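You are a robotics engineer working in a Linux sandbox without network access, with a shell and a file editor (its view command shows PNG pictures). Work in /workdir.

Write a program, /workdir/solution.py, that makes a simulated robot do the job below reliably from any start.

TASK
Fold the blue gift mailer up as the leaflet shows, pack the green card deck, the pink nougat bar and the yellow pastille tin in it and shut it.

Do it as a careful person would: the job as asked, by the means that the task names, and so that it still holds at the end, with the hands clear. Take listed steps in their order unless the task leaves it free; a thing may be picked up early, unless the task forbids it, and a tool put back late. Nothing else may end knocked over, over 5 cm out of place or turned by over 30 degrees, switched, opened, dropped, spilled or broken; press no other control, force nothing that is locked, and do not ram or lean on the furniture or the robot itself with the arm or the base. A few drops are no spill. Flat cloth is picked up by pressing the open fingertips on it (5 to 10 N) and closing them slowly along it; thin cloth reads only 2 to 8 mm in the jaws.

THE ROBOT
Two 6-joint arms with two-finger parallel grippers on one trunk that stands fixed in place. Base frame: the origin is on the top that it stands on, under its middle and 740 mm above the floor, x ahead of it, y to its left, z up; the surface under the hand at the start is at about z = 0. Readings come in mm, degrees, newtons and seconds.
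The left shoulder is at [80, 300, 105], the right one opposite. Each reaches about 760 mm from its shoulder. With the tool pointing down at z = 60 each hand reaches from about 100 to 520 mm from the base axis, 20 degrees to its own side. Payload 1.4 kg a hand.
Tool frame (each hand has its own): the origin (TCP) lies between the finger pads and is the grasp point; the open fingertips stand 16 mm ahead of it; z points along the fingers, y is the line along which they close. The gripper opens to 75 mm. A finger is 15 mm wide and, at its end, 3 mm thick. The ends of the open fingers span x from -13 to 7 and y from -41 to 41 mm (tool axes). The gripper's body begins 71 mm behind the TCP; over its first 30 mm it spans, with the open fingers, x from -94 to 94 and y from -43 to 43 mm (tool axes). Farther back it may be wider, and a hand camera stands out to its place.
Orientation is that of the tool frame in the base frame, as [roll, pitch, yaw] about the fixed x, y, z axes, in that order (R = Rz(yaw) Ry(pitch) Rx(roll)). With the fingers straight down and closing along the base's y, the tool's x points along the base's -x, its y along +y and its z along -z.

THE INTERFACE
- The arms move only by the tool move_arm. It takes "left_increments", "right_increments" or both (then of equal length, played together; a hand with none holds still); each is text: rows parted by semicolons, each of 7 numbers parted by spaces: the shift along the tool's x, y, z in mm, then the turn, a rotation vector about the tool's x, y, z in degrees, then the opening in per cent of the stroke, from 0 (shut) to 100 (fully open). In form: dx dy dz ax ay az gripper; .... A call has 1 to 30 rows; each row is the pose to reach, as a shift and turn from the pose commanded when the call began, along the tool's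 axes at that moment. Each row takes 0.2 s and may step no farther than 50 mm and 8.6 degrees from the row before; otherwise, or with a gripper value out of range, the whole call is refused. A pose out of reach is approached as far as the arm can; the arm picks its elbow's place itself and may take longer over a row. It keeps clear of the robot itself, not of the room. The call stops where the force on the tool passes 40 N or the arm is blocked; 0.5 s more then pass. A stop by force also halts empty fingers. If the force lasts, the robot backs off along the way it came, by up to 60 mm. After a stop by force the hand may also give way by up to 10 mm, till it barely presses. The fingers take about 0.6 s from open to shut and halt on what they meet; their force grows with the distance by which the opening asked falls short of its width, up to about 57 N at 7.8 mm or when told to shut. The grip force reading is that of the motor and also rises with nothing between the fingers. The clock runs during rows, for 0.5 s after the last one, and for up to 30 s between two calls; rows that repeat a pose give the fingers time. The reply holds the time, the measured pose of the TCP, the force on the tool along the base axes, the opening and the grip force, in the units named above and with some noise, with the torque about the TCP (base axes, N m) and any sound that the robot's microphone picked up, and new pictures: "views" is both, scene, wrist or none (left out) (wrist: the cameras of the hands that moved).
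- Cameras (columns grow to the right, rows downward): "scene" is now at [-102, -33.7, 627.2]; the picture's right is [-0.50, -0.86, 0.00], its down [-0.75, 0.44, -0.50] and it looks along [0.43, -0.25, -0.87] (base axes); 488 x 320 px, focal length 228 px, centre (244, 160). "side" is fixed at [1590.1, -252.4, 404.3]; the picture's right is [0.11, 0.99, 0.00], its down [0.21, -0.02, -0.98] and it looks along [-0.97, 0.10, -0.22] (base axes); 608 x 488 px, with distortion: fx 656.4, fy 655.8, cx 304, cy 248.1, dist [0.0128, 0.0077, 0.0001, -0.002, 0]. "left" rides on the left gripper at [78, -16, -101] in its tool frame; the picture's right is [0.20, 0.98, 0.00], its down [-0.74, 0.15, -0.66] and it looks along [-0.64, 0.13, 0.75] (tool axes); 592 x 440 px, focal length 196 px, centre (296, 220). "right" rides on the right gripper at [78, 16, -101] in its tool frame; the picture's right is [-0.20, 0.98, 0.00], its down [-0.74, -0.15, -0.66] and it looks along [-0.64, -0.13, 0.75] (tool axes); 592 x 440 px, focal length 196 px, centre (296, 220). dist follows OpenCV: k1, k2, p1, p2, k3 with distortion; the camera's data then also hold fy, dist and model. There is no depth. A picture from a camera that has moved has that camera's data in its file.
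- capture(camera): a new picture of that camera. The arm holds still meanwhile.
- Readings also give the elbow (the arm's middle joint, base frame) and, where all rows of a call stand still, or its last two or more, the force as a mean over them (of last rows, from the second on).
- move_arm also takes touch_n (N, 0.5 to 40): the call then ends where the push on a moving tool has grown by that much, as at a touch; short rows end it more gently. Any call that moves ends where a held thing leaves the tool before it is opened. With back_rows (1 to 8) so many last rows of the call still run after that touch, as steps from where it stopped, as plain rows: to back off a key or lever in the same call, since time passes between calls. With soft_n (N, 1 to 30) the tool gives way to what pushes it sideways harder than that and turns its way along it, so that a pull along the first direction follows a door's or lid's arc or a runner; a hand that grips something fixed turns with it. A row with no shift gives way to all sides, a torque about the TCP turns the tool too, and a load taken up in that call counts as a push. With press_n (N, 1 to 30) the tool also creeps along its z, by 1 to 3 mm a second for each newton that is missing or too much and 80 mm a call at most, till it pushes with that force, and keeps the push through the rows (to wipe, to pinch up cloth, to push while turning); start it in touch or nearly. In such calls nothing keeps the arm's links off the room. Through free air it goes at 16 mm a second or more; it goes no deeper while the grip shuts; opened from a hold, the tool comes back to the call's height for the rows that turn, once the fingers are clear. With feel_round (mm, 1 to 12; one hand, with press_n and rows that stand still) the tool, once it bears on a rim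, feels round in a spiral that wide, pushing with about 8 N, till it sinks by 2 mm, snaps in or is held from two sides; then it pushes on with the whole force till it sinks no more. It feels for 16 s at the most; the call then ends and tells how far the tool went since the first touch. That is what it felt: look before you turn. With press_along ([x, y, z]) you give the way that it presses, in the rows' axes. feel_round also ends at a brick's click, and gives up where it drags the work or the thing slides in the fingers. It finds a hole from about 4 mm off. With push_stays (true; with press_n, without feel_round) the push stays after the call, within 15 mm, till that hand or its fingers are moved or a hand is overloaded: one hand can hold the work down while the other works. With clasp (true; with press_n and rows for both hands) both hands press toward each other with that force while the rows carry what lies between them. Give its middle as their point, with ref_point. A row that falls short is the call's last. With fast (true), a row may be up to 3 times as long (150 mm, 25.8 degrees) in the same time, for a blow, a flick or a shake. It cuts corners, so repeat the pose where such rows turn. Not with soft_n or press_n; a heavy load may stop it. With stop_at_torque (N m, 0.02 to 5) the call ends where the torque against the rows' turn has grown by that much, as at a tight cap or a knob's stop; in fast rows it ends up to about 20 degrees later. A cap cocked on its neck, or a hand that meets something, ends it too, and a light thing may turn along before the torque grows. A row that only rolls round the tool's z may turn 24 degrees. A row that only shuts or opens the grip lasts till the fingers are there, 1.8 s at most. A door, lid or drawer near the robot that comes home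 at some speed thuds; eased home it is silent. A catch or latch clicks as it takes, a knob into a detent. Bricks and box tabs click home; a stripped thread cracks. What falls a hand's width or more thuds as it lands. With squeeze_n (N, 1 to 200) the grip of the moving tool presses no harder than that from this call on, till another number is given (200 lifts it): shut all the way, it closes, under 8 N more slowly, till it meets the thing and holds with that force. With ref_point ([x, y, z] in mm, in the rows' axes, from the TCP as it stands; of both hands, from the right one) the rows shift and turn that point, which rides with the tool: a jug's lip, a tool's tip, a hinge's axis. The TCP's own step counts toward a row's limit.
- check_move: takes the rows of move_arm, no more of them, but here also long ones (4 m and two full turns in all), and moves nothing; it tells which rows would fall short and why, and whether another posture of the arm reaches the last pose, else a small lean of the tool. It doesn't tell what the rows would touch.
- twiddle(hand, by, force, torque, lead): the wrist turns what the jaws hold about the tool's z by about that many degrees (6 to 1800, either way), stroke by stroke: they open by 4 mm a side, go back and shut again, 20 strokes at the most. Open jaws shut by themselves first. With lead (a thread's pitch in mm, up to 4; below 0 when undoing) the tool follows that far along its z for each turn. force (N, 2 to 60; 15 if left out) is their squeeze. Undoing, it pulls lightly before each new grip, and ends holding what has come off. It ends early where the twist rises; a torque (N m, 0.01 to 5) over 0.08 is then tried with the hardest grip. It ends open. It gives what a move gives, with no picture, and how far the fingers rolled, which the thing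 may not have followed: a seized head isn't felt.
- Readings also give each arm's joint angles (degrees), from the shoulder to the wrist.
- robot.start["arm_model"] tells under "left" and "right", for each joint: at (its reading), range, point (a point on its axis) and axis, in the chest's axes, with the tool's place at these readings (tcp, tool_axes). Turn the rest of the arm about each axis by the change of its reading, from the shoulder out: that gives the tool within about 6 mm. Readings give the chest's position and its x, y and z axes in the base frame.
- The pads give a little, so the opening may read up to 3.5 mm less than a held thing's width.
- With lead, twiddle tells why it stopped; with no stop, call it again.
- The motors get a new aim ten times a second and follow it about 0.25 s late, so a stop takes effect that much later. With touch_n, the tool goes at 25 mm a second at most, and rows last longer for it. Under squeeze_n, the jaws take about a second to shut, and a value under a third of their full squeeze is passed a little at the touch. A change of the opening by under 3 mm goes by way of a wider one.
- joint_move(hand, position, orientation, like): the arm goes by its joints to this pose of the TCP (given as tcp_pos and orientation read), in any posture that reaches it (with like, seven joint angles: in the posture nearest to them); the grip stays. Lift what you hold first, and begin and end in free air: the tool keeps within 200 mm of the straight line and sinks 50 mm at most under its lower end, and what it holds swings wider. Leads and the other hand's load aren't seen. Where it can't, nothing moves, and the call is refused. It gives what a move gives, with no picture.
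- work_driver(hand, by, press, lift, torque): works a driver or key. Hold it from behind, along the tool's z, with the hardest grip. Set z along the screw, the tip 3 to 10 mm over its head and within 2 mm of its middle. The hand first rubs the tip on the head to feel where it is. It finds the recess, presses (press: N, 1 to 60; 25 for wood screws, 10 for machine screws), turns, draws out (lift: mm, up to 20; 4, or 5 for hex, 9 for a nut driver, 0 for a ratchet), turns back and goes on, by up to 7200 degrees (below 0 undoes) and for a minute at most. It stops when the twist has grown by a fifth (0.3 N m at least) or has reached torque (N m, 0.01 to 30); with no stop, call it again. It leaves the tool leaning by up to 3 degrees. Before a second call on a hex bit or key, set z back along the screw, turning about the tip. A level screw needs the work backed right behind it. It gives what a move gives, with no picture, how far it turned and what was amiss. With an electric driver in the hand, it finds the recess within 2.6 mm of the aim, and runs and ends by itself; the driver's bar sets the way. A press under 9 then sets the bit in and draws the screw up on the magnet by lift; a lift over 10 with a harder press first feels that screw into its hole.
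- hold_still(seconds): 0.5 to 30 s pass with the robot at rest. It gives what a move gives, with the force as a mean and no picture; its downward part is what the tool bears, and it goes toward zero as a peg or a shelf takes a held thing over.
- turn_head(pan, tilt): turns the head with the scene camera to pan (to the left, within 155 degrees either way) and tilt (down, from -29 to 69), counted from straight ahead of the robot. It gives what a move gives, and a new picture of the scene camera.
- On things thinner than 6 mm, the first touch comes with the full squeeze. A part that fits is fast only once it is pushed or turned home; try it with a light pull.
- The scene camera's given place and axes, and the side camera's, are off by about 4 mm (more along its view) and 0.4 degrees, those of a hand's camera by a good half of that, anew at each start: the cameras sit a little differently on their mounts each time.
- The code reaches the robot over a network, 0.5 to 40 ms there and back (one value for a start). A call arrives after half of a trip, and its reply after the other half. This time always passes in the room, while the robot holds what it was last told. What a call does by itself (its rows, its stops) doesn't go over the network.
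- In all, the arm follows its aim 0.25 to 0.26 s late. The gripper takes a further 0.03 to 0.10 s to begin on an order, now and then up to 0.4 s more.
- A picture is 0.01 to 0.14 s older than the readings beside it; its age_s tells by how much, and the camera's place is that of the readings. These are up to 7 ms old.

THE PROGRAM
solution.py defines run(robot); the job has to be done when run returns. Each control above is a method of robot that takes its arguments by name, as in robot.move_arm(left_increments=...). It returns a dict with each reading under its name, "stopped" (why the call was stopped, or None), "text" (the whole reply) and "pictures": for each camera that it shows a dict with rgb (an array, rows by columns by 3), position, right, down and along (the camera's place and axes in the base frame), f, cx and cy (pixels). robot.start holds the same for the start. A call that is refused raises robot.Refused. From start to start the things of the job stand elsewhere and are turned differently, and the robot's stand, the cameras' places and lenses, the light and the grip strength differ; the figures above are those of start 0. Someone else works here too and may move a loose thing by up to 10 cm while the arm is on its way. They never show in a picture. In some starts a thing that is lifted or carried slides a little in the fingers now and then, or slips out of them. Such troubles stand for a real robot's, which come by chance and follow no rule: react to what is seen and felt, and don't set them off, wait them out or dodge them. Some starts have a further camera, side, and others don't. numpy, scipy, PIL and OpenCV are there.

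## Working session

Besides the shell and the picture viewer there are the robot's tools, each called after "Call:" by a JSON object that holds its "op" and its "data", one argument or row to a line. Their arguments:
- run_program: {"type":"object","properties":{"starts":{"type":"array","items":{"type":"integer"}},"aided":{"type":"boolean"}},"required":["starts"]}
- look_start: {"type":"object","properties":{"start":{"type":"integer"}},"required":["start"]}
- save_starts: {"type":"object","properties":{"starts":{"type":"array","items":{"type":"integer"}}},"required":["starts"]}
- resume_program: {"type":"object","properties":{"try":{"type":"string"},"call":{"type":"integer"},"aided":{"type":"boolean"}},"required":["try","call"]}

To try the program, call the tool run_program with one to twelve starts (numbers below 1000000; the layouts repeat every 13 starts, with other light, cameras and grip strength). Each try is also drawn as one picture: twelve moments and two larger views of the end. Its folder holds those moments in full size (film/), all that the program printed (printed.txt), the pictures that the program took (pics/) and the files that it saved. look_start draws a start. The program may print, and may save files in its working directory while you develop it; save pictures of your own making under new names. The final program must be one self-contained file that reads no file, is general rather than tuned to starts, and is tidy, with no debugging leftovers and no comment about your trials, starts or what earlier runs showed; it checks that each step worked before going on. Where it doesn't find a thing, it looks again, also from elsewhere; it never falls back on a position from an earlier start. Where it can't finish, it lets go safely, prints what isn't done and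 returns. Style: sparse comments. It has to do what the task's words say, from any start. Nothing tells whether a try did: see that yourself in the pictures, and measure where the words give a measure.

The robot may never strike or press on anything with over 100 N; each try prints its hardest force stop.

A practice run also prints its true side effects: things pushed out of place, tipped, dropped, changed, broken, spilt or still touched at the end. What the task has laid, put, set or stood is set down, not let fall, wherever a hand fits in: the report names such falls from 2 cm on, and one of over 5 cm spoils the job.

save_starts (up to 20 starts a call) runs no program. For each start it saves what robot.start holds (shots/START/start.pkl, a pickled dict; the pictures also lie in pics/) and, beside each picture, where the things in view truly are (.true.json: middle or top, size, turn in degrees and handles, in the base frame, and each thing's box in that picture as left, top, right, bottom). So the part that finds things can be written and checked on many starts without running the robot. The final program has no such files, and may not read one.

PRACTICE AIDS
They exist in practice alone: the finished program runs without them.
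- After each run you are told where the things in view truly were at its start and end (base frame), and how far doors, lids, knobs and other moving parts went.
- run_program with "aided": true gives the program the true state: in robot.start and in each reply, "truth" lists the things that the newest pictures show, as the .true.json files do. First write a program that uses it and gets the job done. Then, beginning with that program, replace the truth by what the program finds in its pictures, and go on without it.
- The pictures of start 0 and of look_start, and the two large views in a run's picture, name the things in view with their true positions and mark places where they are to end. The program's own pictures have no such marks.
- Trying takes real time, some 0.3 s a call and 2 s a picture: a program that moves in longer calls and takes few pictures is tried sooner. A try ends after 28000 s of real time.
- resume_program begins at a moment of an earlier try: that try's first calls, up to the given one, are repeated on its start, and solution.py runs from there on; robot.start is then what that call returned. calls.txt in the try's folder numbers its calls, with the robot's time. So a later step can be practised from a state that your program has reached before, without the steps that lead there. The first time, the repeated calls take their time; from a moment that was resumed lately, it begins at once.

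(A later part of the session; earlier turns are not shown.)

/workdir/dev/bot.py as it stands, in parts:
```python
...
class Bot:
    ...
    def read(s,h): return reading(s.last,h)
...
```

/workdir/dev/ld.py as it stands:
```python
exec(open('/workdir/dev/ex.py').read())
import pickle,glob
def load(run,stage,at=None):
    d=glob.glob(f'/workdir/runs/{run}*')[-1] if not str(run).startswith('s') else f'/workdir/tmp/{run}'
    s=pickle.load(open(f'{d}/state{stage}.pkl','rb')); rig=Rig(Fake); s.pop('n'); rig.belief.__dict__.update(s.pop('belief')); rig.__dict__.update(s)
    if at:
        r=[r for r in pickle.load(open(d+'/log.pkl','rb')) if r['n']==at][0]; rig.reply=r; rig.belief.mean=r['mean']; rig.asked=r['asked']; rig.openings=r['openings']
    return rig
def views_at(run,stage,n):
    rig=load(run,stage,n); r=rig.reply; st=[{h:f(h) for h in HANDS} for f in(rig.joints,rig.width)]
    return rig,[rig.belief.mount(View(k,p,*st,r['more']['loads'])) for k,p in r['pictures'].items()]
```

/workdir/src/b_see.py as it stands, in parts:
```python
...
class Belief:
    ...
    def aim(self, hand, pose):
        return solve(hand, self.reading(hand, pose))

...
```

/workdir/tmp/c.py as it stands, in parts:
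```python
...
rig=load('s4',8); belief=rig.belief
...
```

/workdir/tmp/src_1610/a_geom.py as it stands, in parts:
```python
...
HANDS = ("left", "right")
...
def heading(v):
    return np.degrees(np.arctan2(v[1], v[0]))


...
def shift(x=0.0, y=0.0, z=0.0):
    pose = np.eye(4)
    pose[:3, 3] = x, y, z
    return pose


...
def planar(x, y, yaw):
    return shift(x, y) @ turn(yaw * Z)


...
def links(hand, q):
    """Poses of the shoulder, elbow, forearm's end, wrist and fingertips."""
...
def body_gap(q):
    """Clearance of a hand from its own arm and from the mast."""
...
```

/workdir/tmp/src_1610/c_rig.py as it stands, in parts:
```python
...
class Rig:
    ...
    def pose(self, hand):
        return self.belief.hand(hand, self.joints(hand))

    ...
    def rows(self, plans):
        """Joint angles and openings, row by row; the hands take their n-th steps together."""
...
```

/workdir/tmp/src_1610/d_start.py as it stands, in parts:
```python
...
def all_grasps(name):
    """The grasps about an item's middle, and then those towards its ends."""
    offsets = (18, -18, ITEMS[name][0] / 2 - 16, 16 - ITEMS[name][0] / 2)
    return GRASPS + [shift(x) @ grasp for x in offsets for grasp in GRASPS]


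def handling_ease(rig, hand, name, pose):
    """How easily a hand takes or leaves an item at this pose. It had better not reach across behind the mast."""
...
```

```bash
cd /workdir && sed -n 96,192p src/a_geom.py; sed -n 1,95p src/g_shut.py
```

```text
                      (-86, -16, -63, 14), (-34, 20, -86, 26), (-59, -32, -88, 16), (-1, 25, -84, 20),
                      (-5, -35, -89, 17), (-4, -2, -12, 18)])
WRIST_BULK = np.array([(38, -3, 21, 32), (-57, -9, 25, 43), (-78, 30, 18, 30), (-78, 2, 8, 24), (0, 0, -WRIST, 46)])
BARS = np.array([(0, -6, 36, -50, 20, 255, 38), (-2, -2, 12, -3, 1, -5, 40), (61, -292, 12, 75, -307, 69, 36),
                 (66, -373, 28, 71, -224, 39, 25), (30, 3, 0, -183, -8, 600, 14), (12, -1, 35, -12, 0, 82, 32)], float)
# Link, place and radius of the spheres that the robot keeps off the other arm's; the last four are on the fingers.
GUARD = np.array([*[(0, 0, y, 26, 57) for y in (-67, 0, 67)], (0, 0, 0, 90, 56),
                  *[(1, 0, 0, z, 37) for z in range(0, 221, 44)], (2, -30, 0, 0, 78),
                  *[(2, -42, 0, z, 56) for z in range(30, 200, 55)], (3, 0, 0, 8, 48),
                  (4, -63, 0, 5, 39), (4, 28, 0, 7, 33), (5, 80, 0, -121, 24), (5, -47, 0, -162, 28),
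                  *[(5, x, s * y, z, radius) for x, y, z, radius in (
                      (-8, 37, -94, 16), (-89, 24, -78, 12), (-8, 1, -12, 14)) for s in (1, -1)]])


def shoulder(hand):
    return np.array([60.0, -300 * SIGN[hand], 105.1])


def links(hand, q):
    """Poses of the shoulder, elbow, forearm's end, wrist and fingertips."""
    s = SIGN[hand]
    chain = [shift(*shoulder(hand)) @ turn(s * q[0] * Z) @ shift(20) @ turn(q[1] * Y)]
    chain.append(chain[-1] @ shift(z=UPPER) @ turn(q[2] * Y))
    chain.append(chain[-1] @ shift(*FORE) @ turn(q[3] * Y))
    chain.append(chain[-1] @ shift(z=WRIST))
    chain.append(chain[-1] @ turn(s * (q[4] - 90) * X) @ turn(s * q[5] * Z) @ shift(*WRIST_TO_TIP))
    return chain


def solve(hand, pose):
    """Joint angles for a pose, and how far they keep from the limits."""
    s = SIGN[hand]
    wrist = apply(pose, -WRIST_TO_TIP) - shoulder(hand)
    swing = heading(wrist)
    back = turn(-swing * Z)
    rest = back @ pose
    pitch = heading(rest[[2, 0], 2]) % 360
    rest = turn(-pitch * Y) @ rest
    side = heading([rest[2, 2], -rest[1, 2]])
    roll = heading((turn(-side * X) @ rest)[:2, 0])
    x, _, z = apply(back, wrist) - [20 + WRIST * sin(pitch), 0, WRIST * cos(pitch)]
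    span, fore = np.hypot(x, z), norm(FORE)
    bend = np.degrees(np.arccos(np.clip((span ** 2 - UPPER ** 2 - fore ** 2) / (2 * UPPER * fore), -1, 1)))
    lift = heading([z, x]) - heading([UPPER + fore * cos(bend), fore * sin(bend)])
    elbow = bend - heading(FORE[[2, 0]])
    q = np.array([s * swing, lift, elbow, pitch - lift - elbow, 90 + s * side, s * roll])
    return q, min((q - LOW).min(), (HIGH - q).min(), (UPPER + fore - 6 - span) / 2)


def body_gap(q):
    """Clearance of a hand from its own arm and from the mast."""
    chain, ends = links("right", q), BARS[:, :6].reshape(-1, 2, 3)
    a, b = np.vstack([apply(chain[0], ends[:2]), ends[2:]]).swapaxes(0, 1)
    balls = np.vstack([apply(chain[4], HAND_BULK[:, :3]), apply(chain[3], WRIST_BULK[:, :3])])[:, None] - a
    shares = np.clip((balls * (b - a)).sum(2) / ((b - a) ** 2).sum(1), 0, 1)
    gaps = (norm(balls - shares[..., None] * (b - a), axis=2) - BARS[:, 6]).min(1)
    return (gaps - np.r_[HAND_BULK[:, 3], WRIST_BULK[:, 3]]).min() - 6


def guard_balls(hand, q, opening):
    frames = np.array([shift(*shoulder(hand)[:2]), *links(hand, q)])[GUARD[:, 0]]
    places = GUARD[:, 1:4].astype(float)
    places[-4:, 1] += np.sign(places[-4:, 1]) * opening / 2
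    return np.c_[np.einsum("nij,nj->ni", frames[:, :3, :3], places) + frames[:, :3, 3], GUARD[:, 4]]


def balls_gap(a, b):
    return (norm(a[:, None, :3] - b[:, :3], axis=2) - a[:, 3:] - b[:, 3]).min()


def hand_shapes(hand, opening):
    """Corners of the convex parts of a hand in its own frame."""
    shapes = []
    for s, sections in itertools.product((1, -1), (FINGER[:4], FINGER[3:])):
        shapes.append(np.vstack([cuboid((x, 5 - z / 40), (s * opening / 2, s * (opening / 2 + thick)), (z,))
                                 for z, x, thick in sections]))
    shapes.append(cuboid((-95, 7), (-43, 43), (-111, -80)))
    shapes.append(np.array([(32 * cos(a) - 45, 32 * sin(a), z) for a in range(0, 360, 45) for z in (-215, -111)]))
    shapes.append(cuboid((66, 100), (-20, 20), (-145, -110)) + 16 * SIGN[hand] * Y)
    shapes.append(cuboid((-20, 70), (-5, 5), (-140, -125)) + 10 * SIGN[hand] * Y)
    return shapes


def arm_shapes(hand, q):
    chain = links(hand, q)
    return [apply(chain[0], cuboid((-34, 34), (-36, 36), (-40, UPPER))),
            apply(chain[1], cuboid((-90, 34), (-42, 42), (-34, 60))),
            apply(chain[1], cuboid((-92, -28), (-34, 34), (0, 275))),
            apply(chain[3], cuboid((-32, 78), (-34, 34), (-WRIST - 30, 32))),
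            cuboid((-42, 42), (-42, 42), (-105, 0)) + shoulder(hand)]


# ---------------------------------------------------------------- the mailer

CARD = 3.0
PIVOT = CARD / 2



# ---------------------------------------------------------------- packing

PACK_PLACE = np.array([270.0, 0, -90])
# The left hand backing the mailer with a fingertip.
BACK_STOP = against(["back"], {"back": 91}, (-20, 92), tool((0, 0, 0), -14, 62, 90))


def packing(grasp, level):
    """The hand's pose in the mailer's frame when it lays an item down at this level."""
    heel_room = 75 * max(0, grasp[2, 0]) * np.sign(grasp[0, 0])
    return shift(heel_room, 3, level) @ grasp


def move_to_packing(rig, enough=24):
    """Sets the mailer between the hands unless they reach its lid easily enough."""
    belief = rig.belief
    rooms = {hand: rig.room(hand, 60, rig.fixtures, REST, floor=-30) for hand in HANDS}
    poses = [*[on_wing(belief.angles, angle, WING_GRIP) for angle in (0, 50, WING_BEND)],
             on_wing(belief.angles, 0, OVER_WING), packing(GRASPS[1], CARD),
             *[guiding(85, *state)[0] for state in ((0, 30, 138, 15), (0, 90, 138), (LOWERED,), (34, 60, 125, 14))]]

    def carrier(box):
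        return rig.best(HANDS, lambda hand: grip_ease(rig, hand, [belief.box, box], LEANING)[0], 20)

    def ease(box):
        return min(carrier(box)[0], rig.ease("left", [box @ shift(y=12) @ BACK_STOP], rooms["left"]) + 6,
                   *[rig.ease(hand, [box @ mirrored(hand, pose) for pose in poses], rooms[hand]) for hand in HANDS])

    if ease(belief.box) < enough and ease(place := place_near(rig, PACK_PLACE, ease, 30)) > ease(belief.box) + 3:
        hand = carrier(place)[1]
        rig.travel(OTHER[hand], REST)
        bring(rig, hand, place)
        let_go(rig, hand)


def shows_inside(rig, name, *cameras):
    """Whether much of an item's colour shows within the mailer's walls."""
    def share(view):
        within = view.cover([apply(rig.belief.box, cuboid((-80, 80), (-48, 48), (CARD, 60)))]) > view.hidden
        whole = view.cover([apply(rig.belief.box @ shift(z=20), item_corners(name))])
        return (item_mask(view, name) & within).sum() / (whole.sum() + 200)
    return max(map(share, check(rig, *cameras, moved=3))) > 0.2


def fetch(rig, name):
    """Picks an item up by its middle. One that is hemmed in is first taken out by its end."""
    def central(grasp):
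        return any(grasp is other for other in GRASPS)

    for _ in range(3):
        hand = pick(rig, name, lambda hand, grasp: np.inf if central(grasp) else 2)
        if central(rig.grasps[hand]):
            return hand
        put_aside(rig, hand)
    raise Trouble(f"the {name} is hemmed in")


def lay_in(rig, name):
    """Lays an item in the mailer on top of those that are there."""
    belief, level = rig.belief, CARD + sum(ITEMS[other][2] for other in rig.packed)
    hand = fetch(rig, name)
    grasp = rig.grasps[hand]
    pose = packing(turn(180 * Z * (grasp[0, 0] * SIGN[hand] < 0)) @ grasp, level)
    over = turn(6 * X) @ shift(z=110 - level) @ pose
    rig.travel(hand, belief.box @ over)
    check(rig, "scene", hand, moved=3)
    set_down(rig, hand, belief.box @ pose, belief.box @ over, 8)
    return hand


def pack(rig, name):
    if name in rig.items or not shows_inside(rig, name, "scene"):
        if not shows_inside(rig, name, lay_in(rig, name), "scene"):
            raise Trouble(f"the {name} is not in the mailer")
    rig.packed.append(name)


# ---------------------------------------------------------------- shutting

# Flaps bent no farther than needed press on the walls from inside, which keeps the lid shut.
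WING_BEND, TUCK_BEND = 94, 118
LOWERED = 56
OVER_WING, WING_GRIP, LID_GRIP = (shift(0, 127, PIVOT) @ turn(-90 * X) @ tool((x, 0, z), 180, 63, 180)
                                  for x, z in ((122, 105), (120, 56), (68, 52)))


def spanning(a, b, azimuth, lean):
    """Pose and opening of a hand with its fingertips at two points, leaning as nearly as it can in this way."""
    across = (a - b) / norm(a - b)
    side = np.cross(across, tool(a, azimuth, lean)[:3, 2])
    pose = shift(*(a + b) / 2)
    pose[:3, :3] = np.c_[side / norm(side), across, np.cross(side / norm(side), across)]
    return pose, norm(a - b)
```

```bash
cd /workdir && ls runs/086_start101 | head -30; grep -a "pastille" runs/086_start101/*.txt | cut -c1-220 | head -8; python - <<'E'
exec(open('/workdir/dev/ld.py').read())
np.set_printoptions(precision=0,suppress=True)
for run in ('086_start101','086_start114'):
  for st in (1,2,9,11):
    try: rig=load(run,st)
    except Exception as e: continue
    print(run,st,{k.split()[-1]:(v[:2,3],round(heading(v[:,0]))) for k,v in rig.items.items()})
  L=pickle.load(open(f'runs/{run}/log.pkl','rb'))
  last=None
  for r in L:
    for t in r.get('truth') or []:
        if 'tin' in t['name']:
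            p=np.array(t.get('middle') or t.get('top'))
            if last is None or norm(p-last)>4: print(r['n'],p,t.get('turn') or t.get('turn_deg')); last=p
E
```

```text
calls.txt
film
film.png
log.pkl
out.txt
ov_004_s.jpg
ov_010_l.jpg
ov_010_s.jpg
ov_013_l.jpg
ov_013_s.jpg
ov_016_l.jpg
ov_016_s.jpg
ov_022_r.jpg
ov_022_s.jpg
ov_025_r.jpg
ov_025_s.jpg
ov_028_r.jpg
ov_028_s.jpg
ov_057_l.jpg
ov_057_r.jpg
ov_067_l.jpg
ov_067_r.jpg
ov_067_s.jpg
ov_072_l.jpg
ov_072_r.jpg
ov_081_l.jpg
ov_081_r.jpg
ov_081_s.jpg
ov_085_l.jpg
ov_085_r.jpg
runs/086_start101/out.txt:== 11 pack the yellow pastille tin
runs/086_start101/out.txt:> pack yellow pastille tin call 423 t961
runs/086_start101/out.txt: > pick yellow pastille tin  call 423 t961
runs/086_start101/out.txt:> pack yellow pastille tin call 446 t992
runs/086_start101/out.txt: > pick yellow pastille tin  call 446 t992
runs/086_start101/out.txt:> pack yellow pastille tin call 467 t1022
runs/086_start101/out.txt: > pick yellow pastille tin  call 467 t1022
086_start101 1 {'bar': (array([ 249., -292.]), 50), 'deck': (array([297., 405.]), 58), 'tin': (array([  70., -165.]), -97)}
086_start101 2 {'tin': (array([  70., -165.]), -97), 'bar': (array([ 240., -350.]), 60), 'deck': (array([ 260., -450.]), 30)}
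086_start101 9 {'tin': (array([  70., -165.]), -97), 'bar': (array([ 240., -350.]), 60), 'deck': (array([ 260., -450.]), 30)}
086_start101 11 {'tin': (array([  70., -165.]), -97)}
1 None NoneTraceback (most recent call last):
  File "<stdin>", line 14, in <module>
TypeError: unsupported operand type(s) for -: 'NoneType' and 'NoneType'
```

```bash
cd /workdir && python - <<'E'
exec(open('/workdir/dev/ld.py').read())
np.set_printoptions(precision=0,suppress=True)
L=pickle.load(open(f'runs/086_start101/log.pkl','rb'))
print([t for t in L[0]['truth'] if 'tin' in t['name']])
rig=load('086_start101',11); name='yellow pastille tin'; pose=rig.items[name]
for i,g in enumerate(all_grasps(name)[:16]):
    for h in HANDS:
        e=handling_ease(rig,h,name,pose@g)
        if e>-30: print(i,h,'%.0f'%e,[ (rig.belief.aim(h,shift(z=z)@pose@g)[0], round(body_gap(rig.belief.aim(h,shift(z=z)@pose@g)[0]))) for z in (0,55)])
q=np.array([104.3,-32.8,131.9,85.3,88.8,-84.5]); print(body_gap(q),links('right',q)[4][:3,3],links('right',q)[1][:3,3],links('right',q)[2][:3,3])
for r in L:
    if 423<=r['n']<=432: print(r['n'],r.get('control') ,np.array(r['right_joint angles']), r['asked']['right'],[v for k,v in r.items() if 'out of reach' in k])
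E
```

```text
[{'name': 'yellow pastille tin', 'centre': [66.0, -162.0, 8.0], 'size': [75.0, 50.0, 16.0], 'yaw': -97.0, 'tilt': 0, 'foot_top_z': [0.0, 16.0]}]
2 left -25 [(array([89., 37., 76., 50., 87., -9.]), 32), (array([89., 36., 66., 62., 87., -9.]), 56)]
5 right -8 [(array([ 84.,   0., 134.,  63.,  91.,  -0.]), -3), (array([ 84.,  -5., 125.,  77.,  91.,  -0.]), 14)]
6 left -22 [(array([ 89.,  25., 100.,  24.,  85.,  -9.]), 12), (array([88., 21., 92., 35., 85., -9.]), 36)]
25.4423458327867 [  74. -189.   91.] [  90. -419.  327.] [  28. -176.  348.]
423 None [ 63.  18.   0.  82.  79.  96. -25.] [ 63.  18.  82.  79.  96. -25.] []
424 None [ 84.  -2.   0. 121.  76.  91.  -0.] [ 84.  -1. 121.  76.  91.  -1.] []
425 None [ 84.  -2.   0. 121.  76.  91.  -0.] [ 84.  -1. 121.  76.  91.  -1.] []
426 None [104. -33.   0. 132.  85.  89. -84.] [ 117.  -41.  142.   87.   89. -111.] ["row 17 (row 17: the arm would meet the robot's body; short by 9.0 mm and 9.0 degrees)"]
427 None [104. -33.   0. 132.  85.  89. -85.] [ 117.  -31.  139.   87.   89. -106.] ["row 2 (row 2: the arm would meet the robot's body; short by 4.0 mm and 6.0 degrees)"]
428 None [104. -33.   0. 132.  85.  89. -85.] [ 115.  -24.  137.   87.   88. -100.] ["row 2 (row 2: the arm would meet the robot's body; short by 3.0 mm and 4.0 degrees)"]
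429 None [104. -33.   0. 132.  85.  89. -85.] [114. -17. 135.  87.  87. -94.] ["row 3 (row 3: the arm would meet the robot's body; short by 3.0 mm and 3.0 degrees)"]
430 None [104. -33.   0. 132.  85.  89. -85.] [111. -13. 133.  87.  86. -88.] ["row 3 (row 3: the arm would meet the robot's body; short by 4.0 mm and 3.0 degrees)"]
431 None [104. -33.   0. 132.  85.  89. -85.] [111. -12. 133.  87.  86. -87.] ["row 3 (row 3: the arm would meet the robot's body; short by 4.0 mm and 3.0 degrees)"]
432 None [104. -33.   0. 132.  85.  89. -85.] [111. -12. 133.  87.  86. -87.] ["row 3 (row 3: the arm would meet the robot's body; short by 4.0 mm and 3.0 degrees)"]
```

```bash
cd /workdir && cat > dev/moves.py <<'E'
import sys,pickle,glob,numpy as np
np.set_printoptions(precision=0,suppress=True)
for d in sys.argv[1:]:
    L=pickle.load(open(d+'/log.pkl','rb')); last={}; out=[]
    for r in L:
        for t in r.get('truth') or []:
            if 'centre' in t and any(k in t['name'] for k in('tin','bar','deck')):
                p=np.array(t['centre']); n=t['name'].split()[-1]
                if n in last and np.linalg.norm(p-last[n][0])>12 and p[2]<12 and last[n][0][2]<12: out.append(f"{n} {last[n][1]}-{r['n']} {last[n][0][:2]}->{p[:2]} yaw {t['yaw']}")
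                last[n]=p,r['n']
    print(d,'; '.join(out))
E
python dev/moves.py runs/086_start* | cut -c1-420; python - <<'E'
exec(open('/workdir/dev/ld.py').read())
np.set_printoptions(precision=0,suppress=True)
rig=load('086_start101',11); name='yellow pastille tin'
L=pickle.load(open(f'runs/086_start101/log.pkl','rb'))
t=[t for r in L for t in r.get('truth') or [] if 'tin' in t['name']][-1]; print(t)
pose=rig.items[name]=planar(*t['centre'][:2],t['yaw'])
for i,g in enumerate(all_grasps(name)):
    for h in HANDS:
        e=handling_ease(rig,h,name,pose@g)
        if e>-50: print(i,h,'%.0f'%e,[ (rig.belief.aim(h,shift(z=z)@pose@g)[0], round(body_gap(rig.belief.aim(h,shift(z=z)@pose@g)[0]))) for z in (0,55)])
E
```

```text
runs/086_start101 tin 242-243 [  56. -160.]->[  39. -217.] yaw -128.0
runs/086_start102 
runs/086_start106 bar 25-26 [ 215. -153.]->[ 171. -206.] yaw -92.0; tin 202-203 [ 241. -318.]->[ 246. -341.] yaw -45.0
runs/086_start108 tin 428-429 [ 227. -392.]->[ 245. -320.] yaw 90.0; deck 446-447 [217.  -9.]->[227. -17.] yaw 96.0; deck 460-461 [229. -17.]->[209.  -5.] yaw 86.0
runs/086_start114 
runs/086_start115 
runs/086_start90 tin 32-33 [235.  76.]->[241. 129.] yaw 101.0
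runs/086_start91 bar 31-32 [  83. -114.]->[ 92. -49.] yaw 102.0
runs/086_start92 bar 32-33 [ 259. -103.]->[ 186. -134.] yaw 167.0; bar 33-34 [ 186. -134.]->[ 171. -141.] yaw 168.0
runs/086_start93 tin 185-186 [ 241. -318.]->[ 249. -345.] yaw -52.0; deck 455-456 [234. -22.]->[233. -10.] yaw 90.0
runs/086_start94 
runs/086_start95 
{'name': 'yellow pastille tin', 'centre': [39.0, -217.0, 8.0], 'size': [75.0, 50.0, 16.0], 'yaw': -128.0, 'tilt': 0, 'foot_top_z': [0.0, 16.0]}
5 right -42 [(array([ 78., -16., 148.,  64.,  84.,  24.]), -15), (array([ 78., -22., 138.,  79.,  84.,  23.]), -4)]
10 left -41 [(array([ 93.,  62.,  31.,  72.,  81., -36.]), 104), (array([ 93.,  65.,  14.,  87.,  81., -36.]), 111)]
13 right -42 [(array([ 82., -21., 150.,  65.,  84.,  27.]), -21), (array([ 81., -26., 140.,  81.,  84.,  27.]), -9)]
17 right -41 [(array([ 84., -31., 151.,  62.,  91.,  30.]), -20), (array([ 84., -34., 139.,  76.,  91.,  30.]), -9)]
21 right -42 [(array([ 76., -12., 144.,  63.,  85.,  21.]), -20), (array([ 76., -17., 135.,  78.,  85.,  21.]), -8)]
26 left -44 [(array([ 93.,  64.,  27.,  74.,  81., -35.]), 105), (array([ 93.,  65.,  14.,  87.,  81., -35.]), 110)]
29 right -44 [(array([ 82., -22., 151.,  66.,  83.,  28.]), -24), (array([ 82., -27., 140.,  81.,  84.,  27.]), -10)]
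33 right -41 [(array([ 83., -30., 150.,  61.,  91.,  29.]), -20), (array([ 83., -33., 139.,  75.,  91.,  29.]), -9)]
37 right -42 [(array([ 75., -11., 144.,  63.,  85.,  21.]), -19), (array([ 75., -17., 134.,  78.,  85.,  20.]), -8)]
```

```bash
cd /workdir && awk '/^== 2/,/^== 4/' runs/086_start92/out.txt | grep -v '^ *fit' | cut -c1-170 | tail -42; cat dev/walls.py | head -20; python dev/walls.py runs/086_start* | cut -c1-200
```

```text
 m 121 t268 l d[-2  0  0] F[-2  0  1] o0.0 | 211 85 2 -78 1
 m 122 t270 r d[ 1 -2  0] F[2 1 1] o2.6 | 218 80 57 -79 14
 m 123 t271 l d[0 1 0] F[-3 -1  0] o0.0 | 218 79 57 -79 14
 m 124 t273 r d[ 1 -2  0] F[0 0 5] o2.6 | 213 84 4 -79 3 F79
 m 125 t275 r d[ 0  0 -2] F[ 0  0 -1] o33.5 | 213 84 4 -79 3 F75
m 126 t277 r d[-1  0 -1] F[1 1 0] o0.0 | 213 84 4 -79 3
m 127 t278 r d[-1 -2 -1] F[-2  0  1] o0.0 | 213 84 4 -79 3
m 128 t279 r d[5 5 6] F[ 0 -2  6] o0.0 | 213 83 2 -80 0 B4 L3
m 129 t280 r d[13 15 11] F[-1  0 17] o0.0 | 213 83 2 -80 0
m 130 t280 r d[15 16 12] F[ 0  0 15] o0.0 | 213 83 2 -80 0
m 134 t288 l d[ 5  5 -3] F[ 1  3 -2] o0.0 | 220 81 2 -84 1 B77 L9 T3
m 135 t294 l d[2 1 1] F[ 0 -1  0] o0.0 | 219 81 2 -84 0 B94 L6
m 136 t298 l d[ 1  0 -1] F[-2 -1 -1] o0.0 | 219 81 2 -84 0 B48 L1
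m 137 t300 r d[ 0 -1 -1] F[ 0  1 -1] o0.0 | 219 81 2 -84 0
> gauge back (0,100) scene left right call 137 t300
< gauge 45.0
== done 2 call 140 t300 cpu7
== 3 fold the back wall up
m 141 t307 r d[0 0 0] F[ 0  0 -1] o0.0 | 219 81 2 -84 0
m 142 t310 l d[-1 -2  2] F[0 0 0] o0.0 | 219 81 2 -84 0
> locate_leaflet call 142 t310
near [191.  29.   0. -82.] 2s ease 14
> bring right [191.  29.   0. -82.] call 144 t313
 m 145 t321 r d[ 0  0 -1] F[1 0 2] o34.1 | 219 81 2 -84 0
 m 147 t324 r d[ 0  0 -2] F[0 0 0] o2.6 | 219 81 2 -84 0
 m 148 t327 r d[1 2 1] F[-1  2  1] o2.6 | 188 28 3 -81 1 B46
m 151 t329 r d[-1  2  0] F[ 0  0 -1] o33.5 | 187 27 2 -81 0
m 152 t333 r d[ 0  0 -1] F[-2  0 -1] o51.5 | 187 27 2 -81 0
m 153 t334 r d[ 1 -1  0] F[0 1 2] o51.5 | 187 27 2 -81 0
m 154 t335 r d[-1 -1  3] F[2 0 9] o51.5 | 187 27 2 -81 0
m 155 t336 r d[-4 -1  4] F[ 0 -2 13] o51.5 | 187 27 2 -81 0
m 156 t336 r d[-5  2  4] F[-1  0 10] o51.5 | 187 27 2 -81 0
m 157 t339 l d[-3  0 -1] F[-1  0 -1] o0.0 | 187 27 2 -81 0
m 161 t341 l d[-2  1 -1] F[1 0 0] o0.0 | 187 27 2 -81 0
m 162 t348 l d[ 5 -4  4] F[2 1 2] o0.0 | 163 18 2 -73 0 B120 L2
m 163 t354 l d[-1  0  0] F[-2  0  0] o0.0 | 163 18 2 -73 0 B73
m 164 t356 l d[-1  0  0] F[-2 -1 -1] o0.0 | 163 18 2 -73 0 B63
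m 165 t358 r d[-1  1 -1] F[ 0  0 -1] o51.5 | 163 18 2 -73 0
> gauge back (0,100) scene left right call 165 t358
< gauge 64.9
== done 3 call 168 t358 cpu5
== 4 fold the left ears in
import sys,re,pickle,glob
def scan(d):
    T={};out=[];on=False
    for l in open(d+'/out.txt'):
        s=l.strip()
        if s.startswith('m '):
            for k,v in re.findall(r' ([A-Za-z]+)(-?\d+)',s.split('|')[1]): T[k]=v
            T['Fz']=re.findall(r'F\[\s*(-?\d+)\s+(-?\d+)\s+(-?\d+)',s)[-1][2]; T['n']=T.get('n',0)+1
        if s.startswith('== 6') or s.startswith('== 7'): on=True; side='r' if s[3]=='6' else 'l'; out.append('\n   '+side)
        if s.startswith('== 8'): break
        if not on: continue
        st=lambda:'%s/%s/%s'%(T.get('F'),T.get('B'),T.get(side+'t',0))
        if s.startswith('> roll_side'): out.append('roll '+st())
        if s.startswith('> lock_side'): out.append('lock '+st())
        if s.startswith('> seat_tabs'): out.append('seat '+st()); T['n']=0
        if 'heard' in s and 'click' in s: out.append('click%d@%d(%sN)'%(s.count('click'),T['n'],T['Fz']))
        if 'stopp' in s and s.startswith('!!'): out.append('STOP')
        if s.startswith('RETRY'): out.append('RETRY '+st())
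        if s.startswith('== done'): out.append('end '+st())
    print(d[-12:],*out)
086_start101 
   r roll 87/87/50 lock 87/87/100 click2@203(0N) seat 87/87/80 end 87/87/90 
   l roll 87/87/50 lock 86/87/97 seat 90/87/70 click2@3(19N) end 84/87/90
086_start102 
   r roll 89/88/51 lock 89/88/93 click2@214(0N) seat 89/88/82 end 89/88/90 
   l roll 86/88/51 lock 86/88/95 seat 91/88/70 click2@1(12N) end 88/87/84
086_start106 
   r roll 89/83/53 lock 89/83/80 STOP click2@198(0N) seat 88/83/80 end 88/83/90 
   l roll 85/83/48 lock 84/83/90 seat 90/83/69 click2@5(19N) end 85/83/88
086_start108 
   r roll 84/89/52 lock 84/84/87 seat 82/81/70 click2@6(24N) end 82/81/82 
   l roll 84/81/49 lock 84/83/87 click2@44(2N) seat 90/83/81 end 90/83/87
086_start114
086_start115
/086_start90 
   r roll 92/87/52 lock 92/87/92 seat 92/87/70 click2@1(12N) end 92/87/87 
   l roll 86/87/50 lock 86/87/98 seat 90/87/76 click2@5(23N) end 84/87/91
/086_start91 
   r roll 89/88/50 lock 90/88/99 seat 90/88/69 click2@1(13N) end 90/88/91 
   l roll 87/88/49 lock 87/88/98 seat 90/88/70 click2@1(11N) end 90/86/84
/086_start92 
   r RETRY 90/66/0 RETRY 87/72/0 RETRY 89/79/0
/086_start93 
   r roll 90/86/51 lock 90/86/95 seat 90/86/69 click2@3(20N) end 88/86/90 
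   l roll 85/86/49 lock 85/86/93 click2@48(1N) seat 90/86/80 end 88/86/88
/086_start94 
   r roll 88/88/54 lock 88/88/98 click2@170(1N) seat 88/88/86 end 88/88/90 
   l roll 86/87/49 lock 86/87/96 seat 90/87/69 click2@1(8N) end 90/87/89
/086_start95 
   r STOP RETRY 72/53/5 roll 86/90/46 lock 86/90/95 seat 84/90/71 seat 89/82/69 RETRY 85/82/69 RETRY 81/64/48
```

```bash
cd /workdir && cat > dev/bend.py <<'E'
import sys,re
for d in sys.argv[1:]:
    on=False; rows=[]; T={}; out=[]; st=None
    for l in open(d+'/out.txt'):
        s=l.strip()
        if s.startswith('== ') and s[3].isdigit():
            st=int(s.split()[1])
            if st in(4,5,6): out.append('|B%d:%s'%(st,T.get('B')))
        if s.startswith('m '):
            for k,v in re.findall(r' ([A-Za-z]+)(-?\d+)',s.split('|')[1]): T[k]=v
            if st==3: rows.append((s.split()[3],re.findall(r'F\[\s*(-?\d+)\s+(-?\d+)\s+(-?\d+)',s)[-1],[int(x) for x in s.split('|')[1].split()[:4]],int(T.get('B',0))))
    if not rows: continue
    i=max(range(len(rows)),key=lambda i:rows[i][3])
    pins=[r[1][2] for r in rows[:i] if r[0]=='r'][-3:]
    a,b=rows[max(i-1,0)][2],rows[i][2]
    j=i
    while j>0 and rows[j][3]>60: j-=1
    a=rows[j][2]
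    print(d[-12:],'pin',pins,'box',a[:2],a[3],'slid',b[0]-a[0],b[1]-a[1],b[3]-a[3],'max',rows[i][3],*out)
E
python dev/bend.py runs/085_start* runs/086_start*
```

```text
/085_start77 pin ['14', '12', '11'] box [224, 11] -95 slid -14 -2 4 max 125 |B4:66 |B5:54 |B6:52
/085_start79 pin ['8', '11', '12'] box [200, 38] -78 slid -8 -3 2 max 131 |B4:70 |B5:57 |B6:54
/085_start81 pin ['14', '10', '13'] box [189, 13] -81 slid 0 0 0 max 133 |B4:73 |B5:61 |B6:58
/085_start82 pin ['11', '10', '12'] box [160, 28] -85 slid -4 -1 1 max 133 |B4:72 |B5:61 |B6:57
/085_start83 pin ['18', '13', '13'] box [215, 3] -94 slid -7 -1 2 max 128 |B4:68 |B5:55 |B6:54
/085_start84 pin ['18', '14', '13'] box [189, 5] -84 slid 0 0 0 max 133 |B4:72 |B5:59 |B6:56
/085_start85 pin ['19', '13', '15'] box [226, 9] -94 slid -1 0 1 max 134 |B4:73 |B5:61 |B6:57
/085_start86 pin ['14', '11', '12'] box [222, 9] -93 slid -1 0 1 max 133 |B4:72 |B5:59 |B6:57
/085_start87 pin ['16', '14', '15'] box [227, 13] -91 slid -1 0 0 max 134 |B4:73 |B5:60 |B6:55
/085_start88 pin ['9', '15', '15'] box [191, 33] -82 slid 0 0 0 max 134 |B4:73 |B5:58 |B6:56
/085_start89 pin ['14', '9', '10'] box [169, 27] -86 slid -14 -3 4 max 127 |B4:67 |B5:60 |B6:52
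086_start101 pin ['9', '13', '16'] box [175, 27] -82 slid -12 -3 3 max 128 |B4:68 |B5:56 |B6:52
086_start102 pin ['13', '14', '12'] box [123, 10] -80 slid -1 0 0 max 135 |B4:74 |B5:59 |B6:58
086_start106 pin ['14', '10', '10'] box [176, 16] -78 slid 0 0 0 max 133 |B4:73 |B5:60 |B6:58
086_start108 pin ['12', '6', '9'] box [107, -27] -86 slid 1 0 0 max 78 |B4:68 |B5:61 |B6:55
/086_start90 pin ['16', '8', '6'] box [229, 6] -92 slid -24 -4 7 max 116 |B4:60 |B5:50 |B6:49
/086_start91 pin ['14', '12', '14'] box [231, -1] -95 slid -11 -1 3 max 127 |B4:67 |B5:54 |B6:52
/086_start92 pin ['9', '13', '10'] box [187, 27] -81 slid -24 -9 8 max 120 |B4:63 |B5:51 |B6:49
/086_start93 pin ['14', '12', '13'] box [204, 21] -90 slid -8 -1 2 max 128 |B4:68 |B5:56 |B6:53
/086_start94 pin ['16', '9', '14'] box [216, 18] -88 slid -10 -2 2 max 129 |B4:69 |B5:57 |B6:54
/086_start95 pin ['21', '12', '8'] box [125, -21] -90 slid -16 2 6 max 126 |B4:67 |B5:60 |B6:53
```

```bash
cd /workdir && sed -n 1,215p src/f_sides.py
```

```text
# ---------------------------------------------------------------- ears and side walls

SIDE_PLACE = (250, 28, -85)
# Ways to fold each right ear: the mailer's place, and the hand's azimuth, lean and spin at the start, middle and end.
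EAR_WAYS = {"back": [((228, 55, -96), ((180, 66, 250), (139, 53, 255), (119, 49, 256))),
                     ((200, 106, -110), ((170, 59, 240), (146, 47, 251), (126, 47, 246)))],
            "front": [((228, 40, -92), ((150, 34, 240), (145, 28, 226), (140, 22, 211)))]}
EAR_BENDS = {"back": 171, "front": 165}
EAR_LEAST = 62
SPREAD = 64
TIPPING = 56
LEANING = 84
SIDE_CREASES = ("outer", "top", "inner")
PUSHES = (12, 18, 23, 27)
# The right hand astride a rolled wall, so deep that its palm bears on the wall's top.
ASTRIDE = tool((90, 17, 15), 180, 0, -90) @ turn(-34 * Y)
TIPPING_GRIPS = [tool((30, -54, 51), 180, lean, 180) for lean in (0, 10)]


def own(hand, angles):
    """The angles of the mailer as the right hand would meet them in this hand's place."""
    return {name.replace(hand, "@").replace(OTHER[hand], "left").replace("@", "right"): angle
            for name, angle in angles.items()}


def sided(side, place):
    return np.array(place if side == "right" else (place[0], -place[1], -180 - place[2]))


def place_near(rig, usual, ease, enough=15):
    regions = [(usual - reach, usual + reach) for reach in np.array([(25, 35, 10), (45, 80, 20), (80, 170, 35)])]
    return best_place(rig, rig.belief.angles, PANELS["base"][3], regions,
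                      lambda box: way_length(box, planar(*usual)) / 20, ease, enough)


def work_place(rig, hand, usual, poses, opening=0, later_ease=lambda box: np.inf):
    """The ease, a pose of the mailer near the usual one at which a hand reaches its poses, and the other's grips."""
    def ease(box, grip):
        least = min(grip_ease(rig, holder, boxes, belief.angles["front"], [grip])[0] + slack
                    for boxes, slack in (([box], 0), ([belief.box, blend(belief.box, box, 0.5)], 25)))
        held = belief.aim(holder, on_wall(holder, box, belief.angles["front"], grip))[0]
        return min(least, later_ease(box), rig.ease(hand, poses(box), rig.room(hand, opening, rig.fixtures, held, -30)))

    def best_grip(box):
        return rig.best(SIDE_GRIPS, lambda grip: ease(box, grip))

    belief, holder = rig.belief, OTHER[hand]
    place = place_near(rig, sided(hand, usual), lambda box: best_grip(box)[0])
    least, grip = best_grip(place)
    return least, place, [grip]


def on_ear(hand, wall, attitudes, angles, angle):
    """The hand's pose in the mailer's frame that holds an ear at this angle."""
    attitude = tool((0, 0, 0), *[np.interp(angle, (0, 80, 168), values) for values in zip(*attitudes)])
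    ear, spot = f"right {wall} ear", (126, 86 if wall == "back" else -88)
    return mirrored(hand, against([ear], {**own(hand, angles), ear: angle}, spot, attitude))


def fold_ear(rig, hand, wall):
    """One hand sweeps an ear inwards while the other holds the front wall."""
    belief, ear = rig.belief, f"{hand} {wall} ear"

    def pose(angle):
        return belief.box @ on_ear(hand, wall, attitudes, belief.angles, angle)

    def plan(usual, leans):
        course = [on_ear(hand, wall, leans, belief.angles, angle) @ shift(z=-back)
                  for angle, back in ((start, 25), (start, 0), (15, 0), (62, 25), (115, 0), (EAR_BENDS[wall], 0))]
        return *work_place(rig, hand, usual, lambda box: box @ course), leans

    start = belief.angles[ear] - 18
    _, place, grips, attitudes = rig.best(itertools.starmap(plan, EAR_WAYS[wall]), lambda way: way[0], 8)[1]
    rig.travel(hand, REST)
    bring(rig, OTHER[hand], place, grips=grips)
    rig.travel(hand, pose(start) @ shift(z=-25), 0)
    check(rig, hand, moved=1)
    with contextlib.suppress(Trouble):
        rig.go(hand, *[Step(pose(angle), speed=80) for angle in np.linspace(start, EAR_BENDS[wall], 9)], Step(wait=3))
    rig.go(hand, *[Step(pose(angle)) for angle in (140, 115, 90, 62)], Step(pose(62) @ shift(z=-25)))
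    for crease in (wall, f"{hand} wing"):
        belief.expect(crease, belief.angles[crease], 5)
    gauge(rig, ear, (0, 110), hand, "scene")


def fold_ears(rig, hand):
    for wall in EAR_BENDS:
        if rig.belief.angles[f"{hand} {wall} ear"] < EAR_LEAST:
            fold_ear(rig, hand, wall)
    let_go(rig, OTHER[hand])


def at_side(hand, box, tip, lean, tilt, opening):
    """The step that brings a hand's inner fingertip to this place beside the mailer."""
    azimuth = 180 + np.interp(tip[0], (110, 190), (0, 9 - SIGN[hand] * heading(box[:, 1])))
    pose = tool(tip, azimuth, lean, -90) @ turn(-tilt * Y) @ shift(y=-opening / 2)
    return Step(box @ mirrored(hand, pose), opening, 70)


def lifting(angle, out=0):
    """The right hand bearing the side wall's three panels at this angle; it opens as they come up."""
    x, _, z = apply(turn(-angle * Y, 93 * X), (216 + out, 0, -2))
    return (x, -17, z), *(np.interp(angle, (20, 50, 80), values) for values in ((56, 60, 65), (5, 5, 16), (0, 0, 72)))


def rolling(angle):
    """The right hand turning the inner wall over the top by this angle while it backs the outer wall."""
    radius = np.interp(angle, (25, 110, 180), (52, 57, 52))
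    x, z = 88 - radius * sin(angle) + 3 * cos(angle), 77 + radius * cos(angle) + 3 * sin(angle)
    across = 94 - x, max(z - 58, np.interp(angle, (110, 150), (10, 0)))
    y, tilt = (np.interp(angle, (30, 75, 135, 165), values) for values in ((-17, -17, 17, 17), (23, 33, 40, 35)))
    return (x, y, z), heading(across), tilt, norm(across)


def over_ears(back, tilt, ear=91):
    """The open right hand with a finger across the top of each ear; a tilt lifts the front finger off."""
    spot = apply(fold({"back": back, "right back ear": ear})["right back ear"], (111, 124.5, PIVOT))
    return turn(-tilt * X, spot) @ tool(spot, 180, 66, 180) @ turn(16 * X) @ shift(-5, SPREAD / 2 + 1.5, 11)


def bear_evenly(rig, hand):
    """Presses and rolls the bracing hand until its front finger bears as much as the other."""
    axis = rig.belief.box[:3, 0]
    for _ in range(12):
        if rig.pose(hand)[2, 3] < over_ears(90, 0)[2, 3] - 14:
            raise Trouble(f"the {hand} hand slipped off the ears")
        if rig.force(hand)[2] < 6:
            rig.go(hand, Step(rig.pushing(hand, rig.goal(hand), -3 * Z)))
        elif rig.reply[hand + "_wrist_torque"] @ axis > 0.02:
            rig.go(hand, Step(shift(z=-0.4) @ turn(axis, rig.pose(hand)[:3, 3]) @ rig.goal(hand)))
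        else:
            return


def draw_back_wall(rig, hand):
    """Draws the back wall upright with one finger on its ear."""
    belief = rig.belief

    def pose(*state):
        return belief.box @ mirrored(hand, over_ears(*state))

    def pressed(force, *state):
        return Step(rig.pushing(hand, pose(*state), -force * Z - belief.box[:3, 1]), speed=50)

    rig.travel(hand, shift(z=25) @ pose(max(85, belief.angles["back"] + 15), 7), SPREAD)
    check(rig, *HANDS, moved=1)
    states = np.linspace((belief.angles["back"], 7, belief.angles[f"{hand} back ear"]), (93, 7, 98), 5)
    rig.go(hand, Step(shift(z=8) @ pose(*states[0])), Step(pose(*states[0])), *[pressed(7, *state) for state in states])
    rig.go(hand, pressed(13, 93, 6, 98))


def brace_walls(rig, hand):
    """Holds the front and back walls upright by two ears. Else the other ears do not fit into the side wall."""
    belief, other = rig.belief, OTHER[hand]
    rig.go(other, holding(rig, other)(belief.box, 90))
    belief.expect("front", 90, 2)
    draw_back_wall(rig, hand)
    bear_evenly(rig, hand)
    let_go(rig, other)
    check(rig, hand, other, "scene", moved=2, spans=[span("front", 66, 94), span("back", 50, 94)])
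    if belief.angles["front"] < 77 or belief.angles["back"] < 81:
        raise Trouble("the front and back walls do not stand upright")
    # The lid has to lean back a little, or the rising side wall catches on its wing.
    for _ in range(8):
        rig.go(hand, Step(shift(*1.5 * belief.box[:3, 1]) @ rig.goal(hand), SPREAD + 5, wait=0.6))
        bear_evenly(rig, hand)
        if gauge(rig, "back", (70, 94), other, "scene") + belief.angles["lid"] / 2 < 88.5:
            return
    raise Trouble("the lid does not lean back")


def lift_brace(rig, hand):
    lifted = shift(z=12) @ rig.pose(hand)
    rig.go(hand, Step(lifted, speed=40), Step(lifted @ shift(-30, 0, -40)))


def tipped(side, angle):
    return turn(SIGN[side] * angle * Y, SIGN[side] * 93 * X)


def tip_over(rig, hand):
    """Tips the mailer onto a flat side wall, which then stands high enough for a finger to get under it."""
    belief, tilts = rig.belief, [tipped(hand, angle) for angle in np.linspace(0, TIPPING, 7)]
    shape = rim_points(belief.angles)
    sweep = np.vstack([apply(tilt, shape[shape[:, 2] > 20]) for tilt in tilts[2::2]])

    def ease(box):
        return min(fixture_gap(rig, apply(box, sweep)),
                   grip_ease(rig, hand, box @ tilts[::2], belief.angles["front"], TIPPING_GRIPS)[0])

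    rig.travel(OTHER[hand], REST)
    place = place_near(rig, sided(hand, SIDE_PLACE), ease, 25)
    hold = bring(rig, hand, place, place @ tilts[::2], TIPPING_GRIPS)
    steps = [hold(belief.box @ tilt) for tilt in tilts]
    rig.go(hand, *steps, Step(wait=3), *steps[::-1])
    let_go(rig, hand)
    if gauge(rig, f"{hand} outer", (0, 60), hand, "scene") < 10:
        raise Trouble(f"the {hand} wall did not come up")


def locked(rig, side):
    """Whether both tabs of a side wall have clicked home. The right wall comes first."""
    return rig.clicks >= (2 if side == "right" else 4)


def side_place(rig, hand):
    def bracing_ease(box):
        brace = rig.pushing(OTHER[hand], box @ mirrored(OTHER[hand], over_ears(93, 0)), -13 * Z - 2 * box[:3, 1])
        return min(grip_ease(rig, hand, [box], rig.belief.angles["front"], SIDE_GRIPS[:1])[0],
                   rig.ease(OTHER[hand], [brace]) + 10)

    course = lifting(18, 45), lifting(18), lifting(50), *map(rolling, (25, 110, 180))
    return work_place(rig, hand, SIDE_PLACE, lambda box: [at_side(hand, box, *c).goal for c in course], 40,
```

```bash
cd /workdir && for s in 92 90; do echo $s; awk '/^== 5/,/^== 7/' runs/086_start$s/out.txt | grep -v '^ *fit' | grep -A 13 "> brace_walls" | cut -c1-150 | head -$([ $s = 92 ] && echo 44 || echo 14); done; grep -o "lbe[0-9]*" runs/086_start92/out.txt | tr '\n' ' '; sed -n 215,377p src/f_sides.py | grep -n "def fold_side" 
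```

```text
92
 > brace_walls left call 246 t613
  m 247 t615 r d[0 0 1] F[-2 -2  1] o2.6 | 248 100 2 -89 0 F90
  > draw_back_wall left call 247 t615
   m 248 t618 l d[-3  0 -1] F[0 1 1] o63.7 | 248 100 2 -89 0
   m 252 t626 l d[13 -5 15] F[0 1 9] o63.7 | 248 101 2 -89 0 B81 lbe88
   m 253 t626 l d[ 10 -12  22] F[-2  0 11] o63.4 | 248 101 2 -89 0 B84
  m 254 t627 l d[ 11 -13  23] F[-1  2 12] o63.7 | 248 101 2 -89 0 lbe90
  m 255 t628 l d[ 11 -12  23] F[ 2  1 12] o63.4 | 249 100 2 -89 0
  m 256 t629 l d[ 11 -13  23] F[ 0  2 15] o63.4 | 249 100 2 -89 0
  m 257 t630 l d[ 10 -13  24] F[ 4  1 15] o63.2 | 248 100 2 -89 0 B66 lfe98
  m 258 t631 r d[1 1 0] F[-1 -1 -1] o33.5 | 248 100 2 -89 0
RETRY ['fold_side:2140', 'set_up_side:2003', 'brace_walls:1940'] the front and back walls do not stand upright box [253.4 102.  -88.9] err [5.4 2.  0.
> recover  call 261 t631
 m 262 t634 l d[-2 -1  1] F[-1  0 -2] o74.9 | 247 105 2 -90 0 F75 lfe81 lbe84
--
 > brace_walls left call 277 t686
  m 278 t688 r d[0 0 1] F[-2 -2  0] o2.6 | 238 28 3 -85 1 F87 B60
  > draw_back_wall left call 278 t688
   m 279 t691 l d[-1  0  0] F[1 1 1] o63.7 | 238 28 2 -85 1
   m 282 t695 l d[12 -8 18] F[0 0 6] o63.7 | 238 28 2 -85 1 B85 lbe92
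   m 283 t696 l d[ 16 -13  28] F[-3 -1  9] o63.7 | 238 28 2 -85 1 B88
  m 284 t696 l d[ 15 -14  28] F[0 0 9] o63.7 | 238 28 2 -85 1
  m 285 t697 l d[ 15 -14  28] F[ 0 -1  8] o63.7 | 238 28 2 -85 1
  m 286 t698 l d[ 15 -15  29] F[-1  0  9] o63.7 | 238 28 2 -85 1
  m 287 t699 l d[ 14 -14  28] F[-1 -3  9] o63.7 | 238 28 2 -85 1
  m 288 t699 l d[ 14 -14  29] F[ 1 -2  8] o63.7 | 238 28 2 -85 1 lfe79
  m 289 t700 l d[ 14 -15  30] F[ 2 -4  9] o63.7 | 238 28 2 -85 0
  m 290 t701 l d[ 13 -15  30] F[ 2  0 11] o63.7 | 238 28 2 -85 0 B72 lbe90
  m 291 t703 r d[ 0  0 -2] F[ 0  0 -1] o33.5 | 238 28 2 -85 0
--
 > brace_walls left call 310 t758
  m 311 t760 r d[-1  0  0] F[-1 -2 -1] o2.6 | 281 86 2 -98 0 F89
  > draw_back_wall left call 311 t760
   m 312 t764 l d[-1  2  1] F[0 0 0] o64.0 | 281 86 2 -98 1
   m 315 t767 l d[ 12 -10  17] F[1 1 9] o64.0 | 280 86 2 -98 0 B79 lbe94
   m 316 t768 l d[ 11 -16  25] F[-1  0 13] o64.0 | 280 86 2 -98 0 B81
  m 317 t769 l d[ 13 -16  26] F[ 0  0 14] o64.0 | 281 86 2 -98 0
  m 318 t770 l d[ 12 -17  26] F[ 0  1 13] o64.0 | 281 86 2 -98 0 lbe96
  m 319 t770 l d[ 12 -17  26] F[-1  1 15] o64.0 | 281 86 2 -98 0 B79
  m 320 t771 l d[ 12 -17  27] F[ 2  0 12] o63.7 | 281 86 2 -98 0
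  m 321 t772 l d[ 10 -17  27] F[ 2  0 14] o63.7 | 281 86 2 -98 0
  m 322 t774 r d[ 2  0 -3] F[ 0  0 -1] o33.5 | 281 86 2 -98 0
RETRY ['fold_side:2140', 'set_up_side:2003', 'brace_walls:1940'] the front and back walls do not stand upright box [286.3  86.5 -97.3] err [5.3 0.5 0.
> recover  call 325 t774
90
 > brace_walls left call 212 t449
  m 213 t453 r d[1 0 1] F[-1 -1  0] o2.7 | 248 28 2 -83 0 F89
  > draw_back_wall left call 213 t453
   m 214 t457 l d[-1  1  1] F[0 0 0] o63.8 | 248 28 2 -83 0
   m 218 t464 l d[14 -7 17] F[2 2 7] o63.8 | 246 28 2 -83 0 B90
   m 219 t465 l d[ 20 -15  29] F[-2  2 10] o63.8 | 246 28 2 -83 0 L-1 lbe92
  m 220 t466 l d[ 20 -15  30] F[ 1  2 11] o63.8 | 246 28 2 -83 0
  m 221 t467 l d[ 20 -15  30] F[ 0  1 11] o63.8 | 246 28 2 -83 0 lbe94
  m 222 t467 l d[ 18 -15  30] F[ 1  0 10] o63.8 | 246 28 2 -83 0 B92
  m 223 t468 l d[ 17 -15  31] F[ 2 -2  9] o63.8 | 246 28 2 -83 0
  m 224 t469 l d[ 17 -15  31] F[ 0  1 11] o63.8 | 246 28 2 -83 0
  m 225 t471 r d[ 0 -1  0] F[ 0  1 -2] o33.8 | 246 28 2 -83 0
  m 229 t473 l d[ 17 -15  31] F[-2 -1  9] o68.7 | 246 28 2 -83 0 B89
  m 230 t473 l d[ 17 -16  32] F[ 3  0 11] o68.5 | 246 28 2 -83 0 lbe92
lbe158 lbe90 lbe lbe lbe lbe lbe lbe lbe lbe lbe lbe lbe lbe lbe lbe lbe lbe lbe lbe lbe lbe lbe lbe lbe lbe lbe lbe lbe lbe lbe88 lbe90 lbe lbe lbe84 lbe lbe lbe lbe lbe lbe92 lbe90 lbe lbe lbe86 lbe lbe lbe lbe lbe lbe94 lbe96 lbe lbe lbe90 lbe lbe lbe 143:def fold_side(rig, hand):
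```

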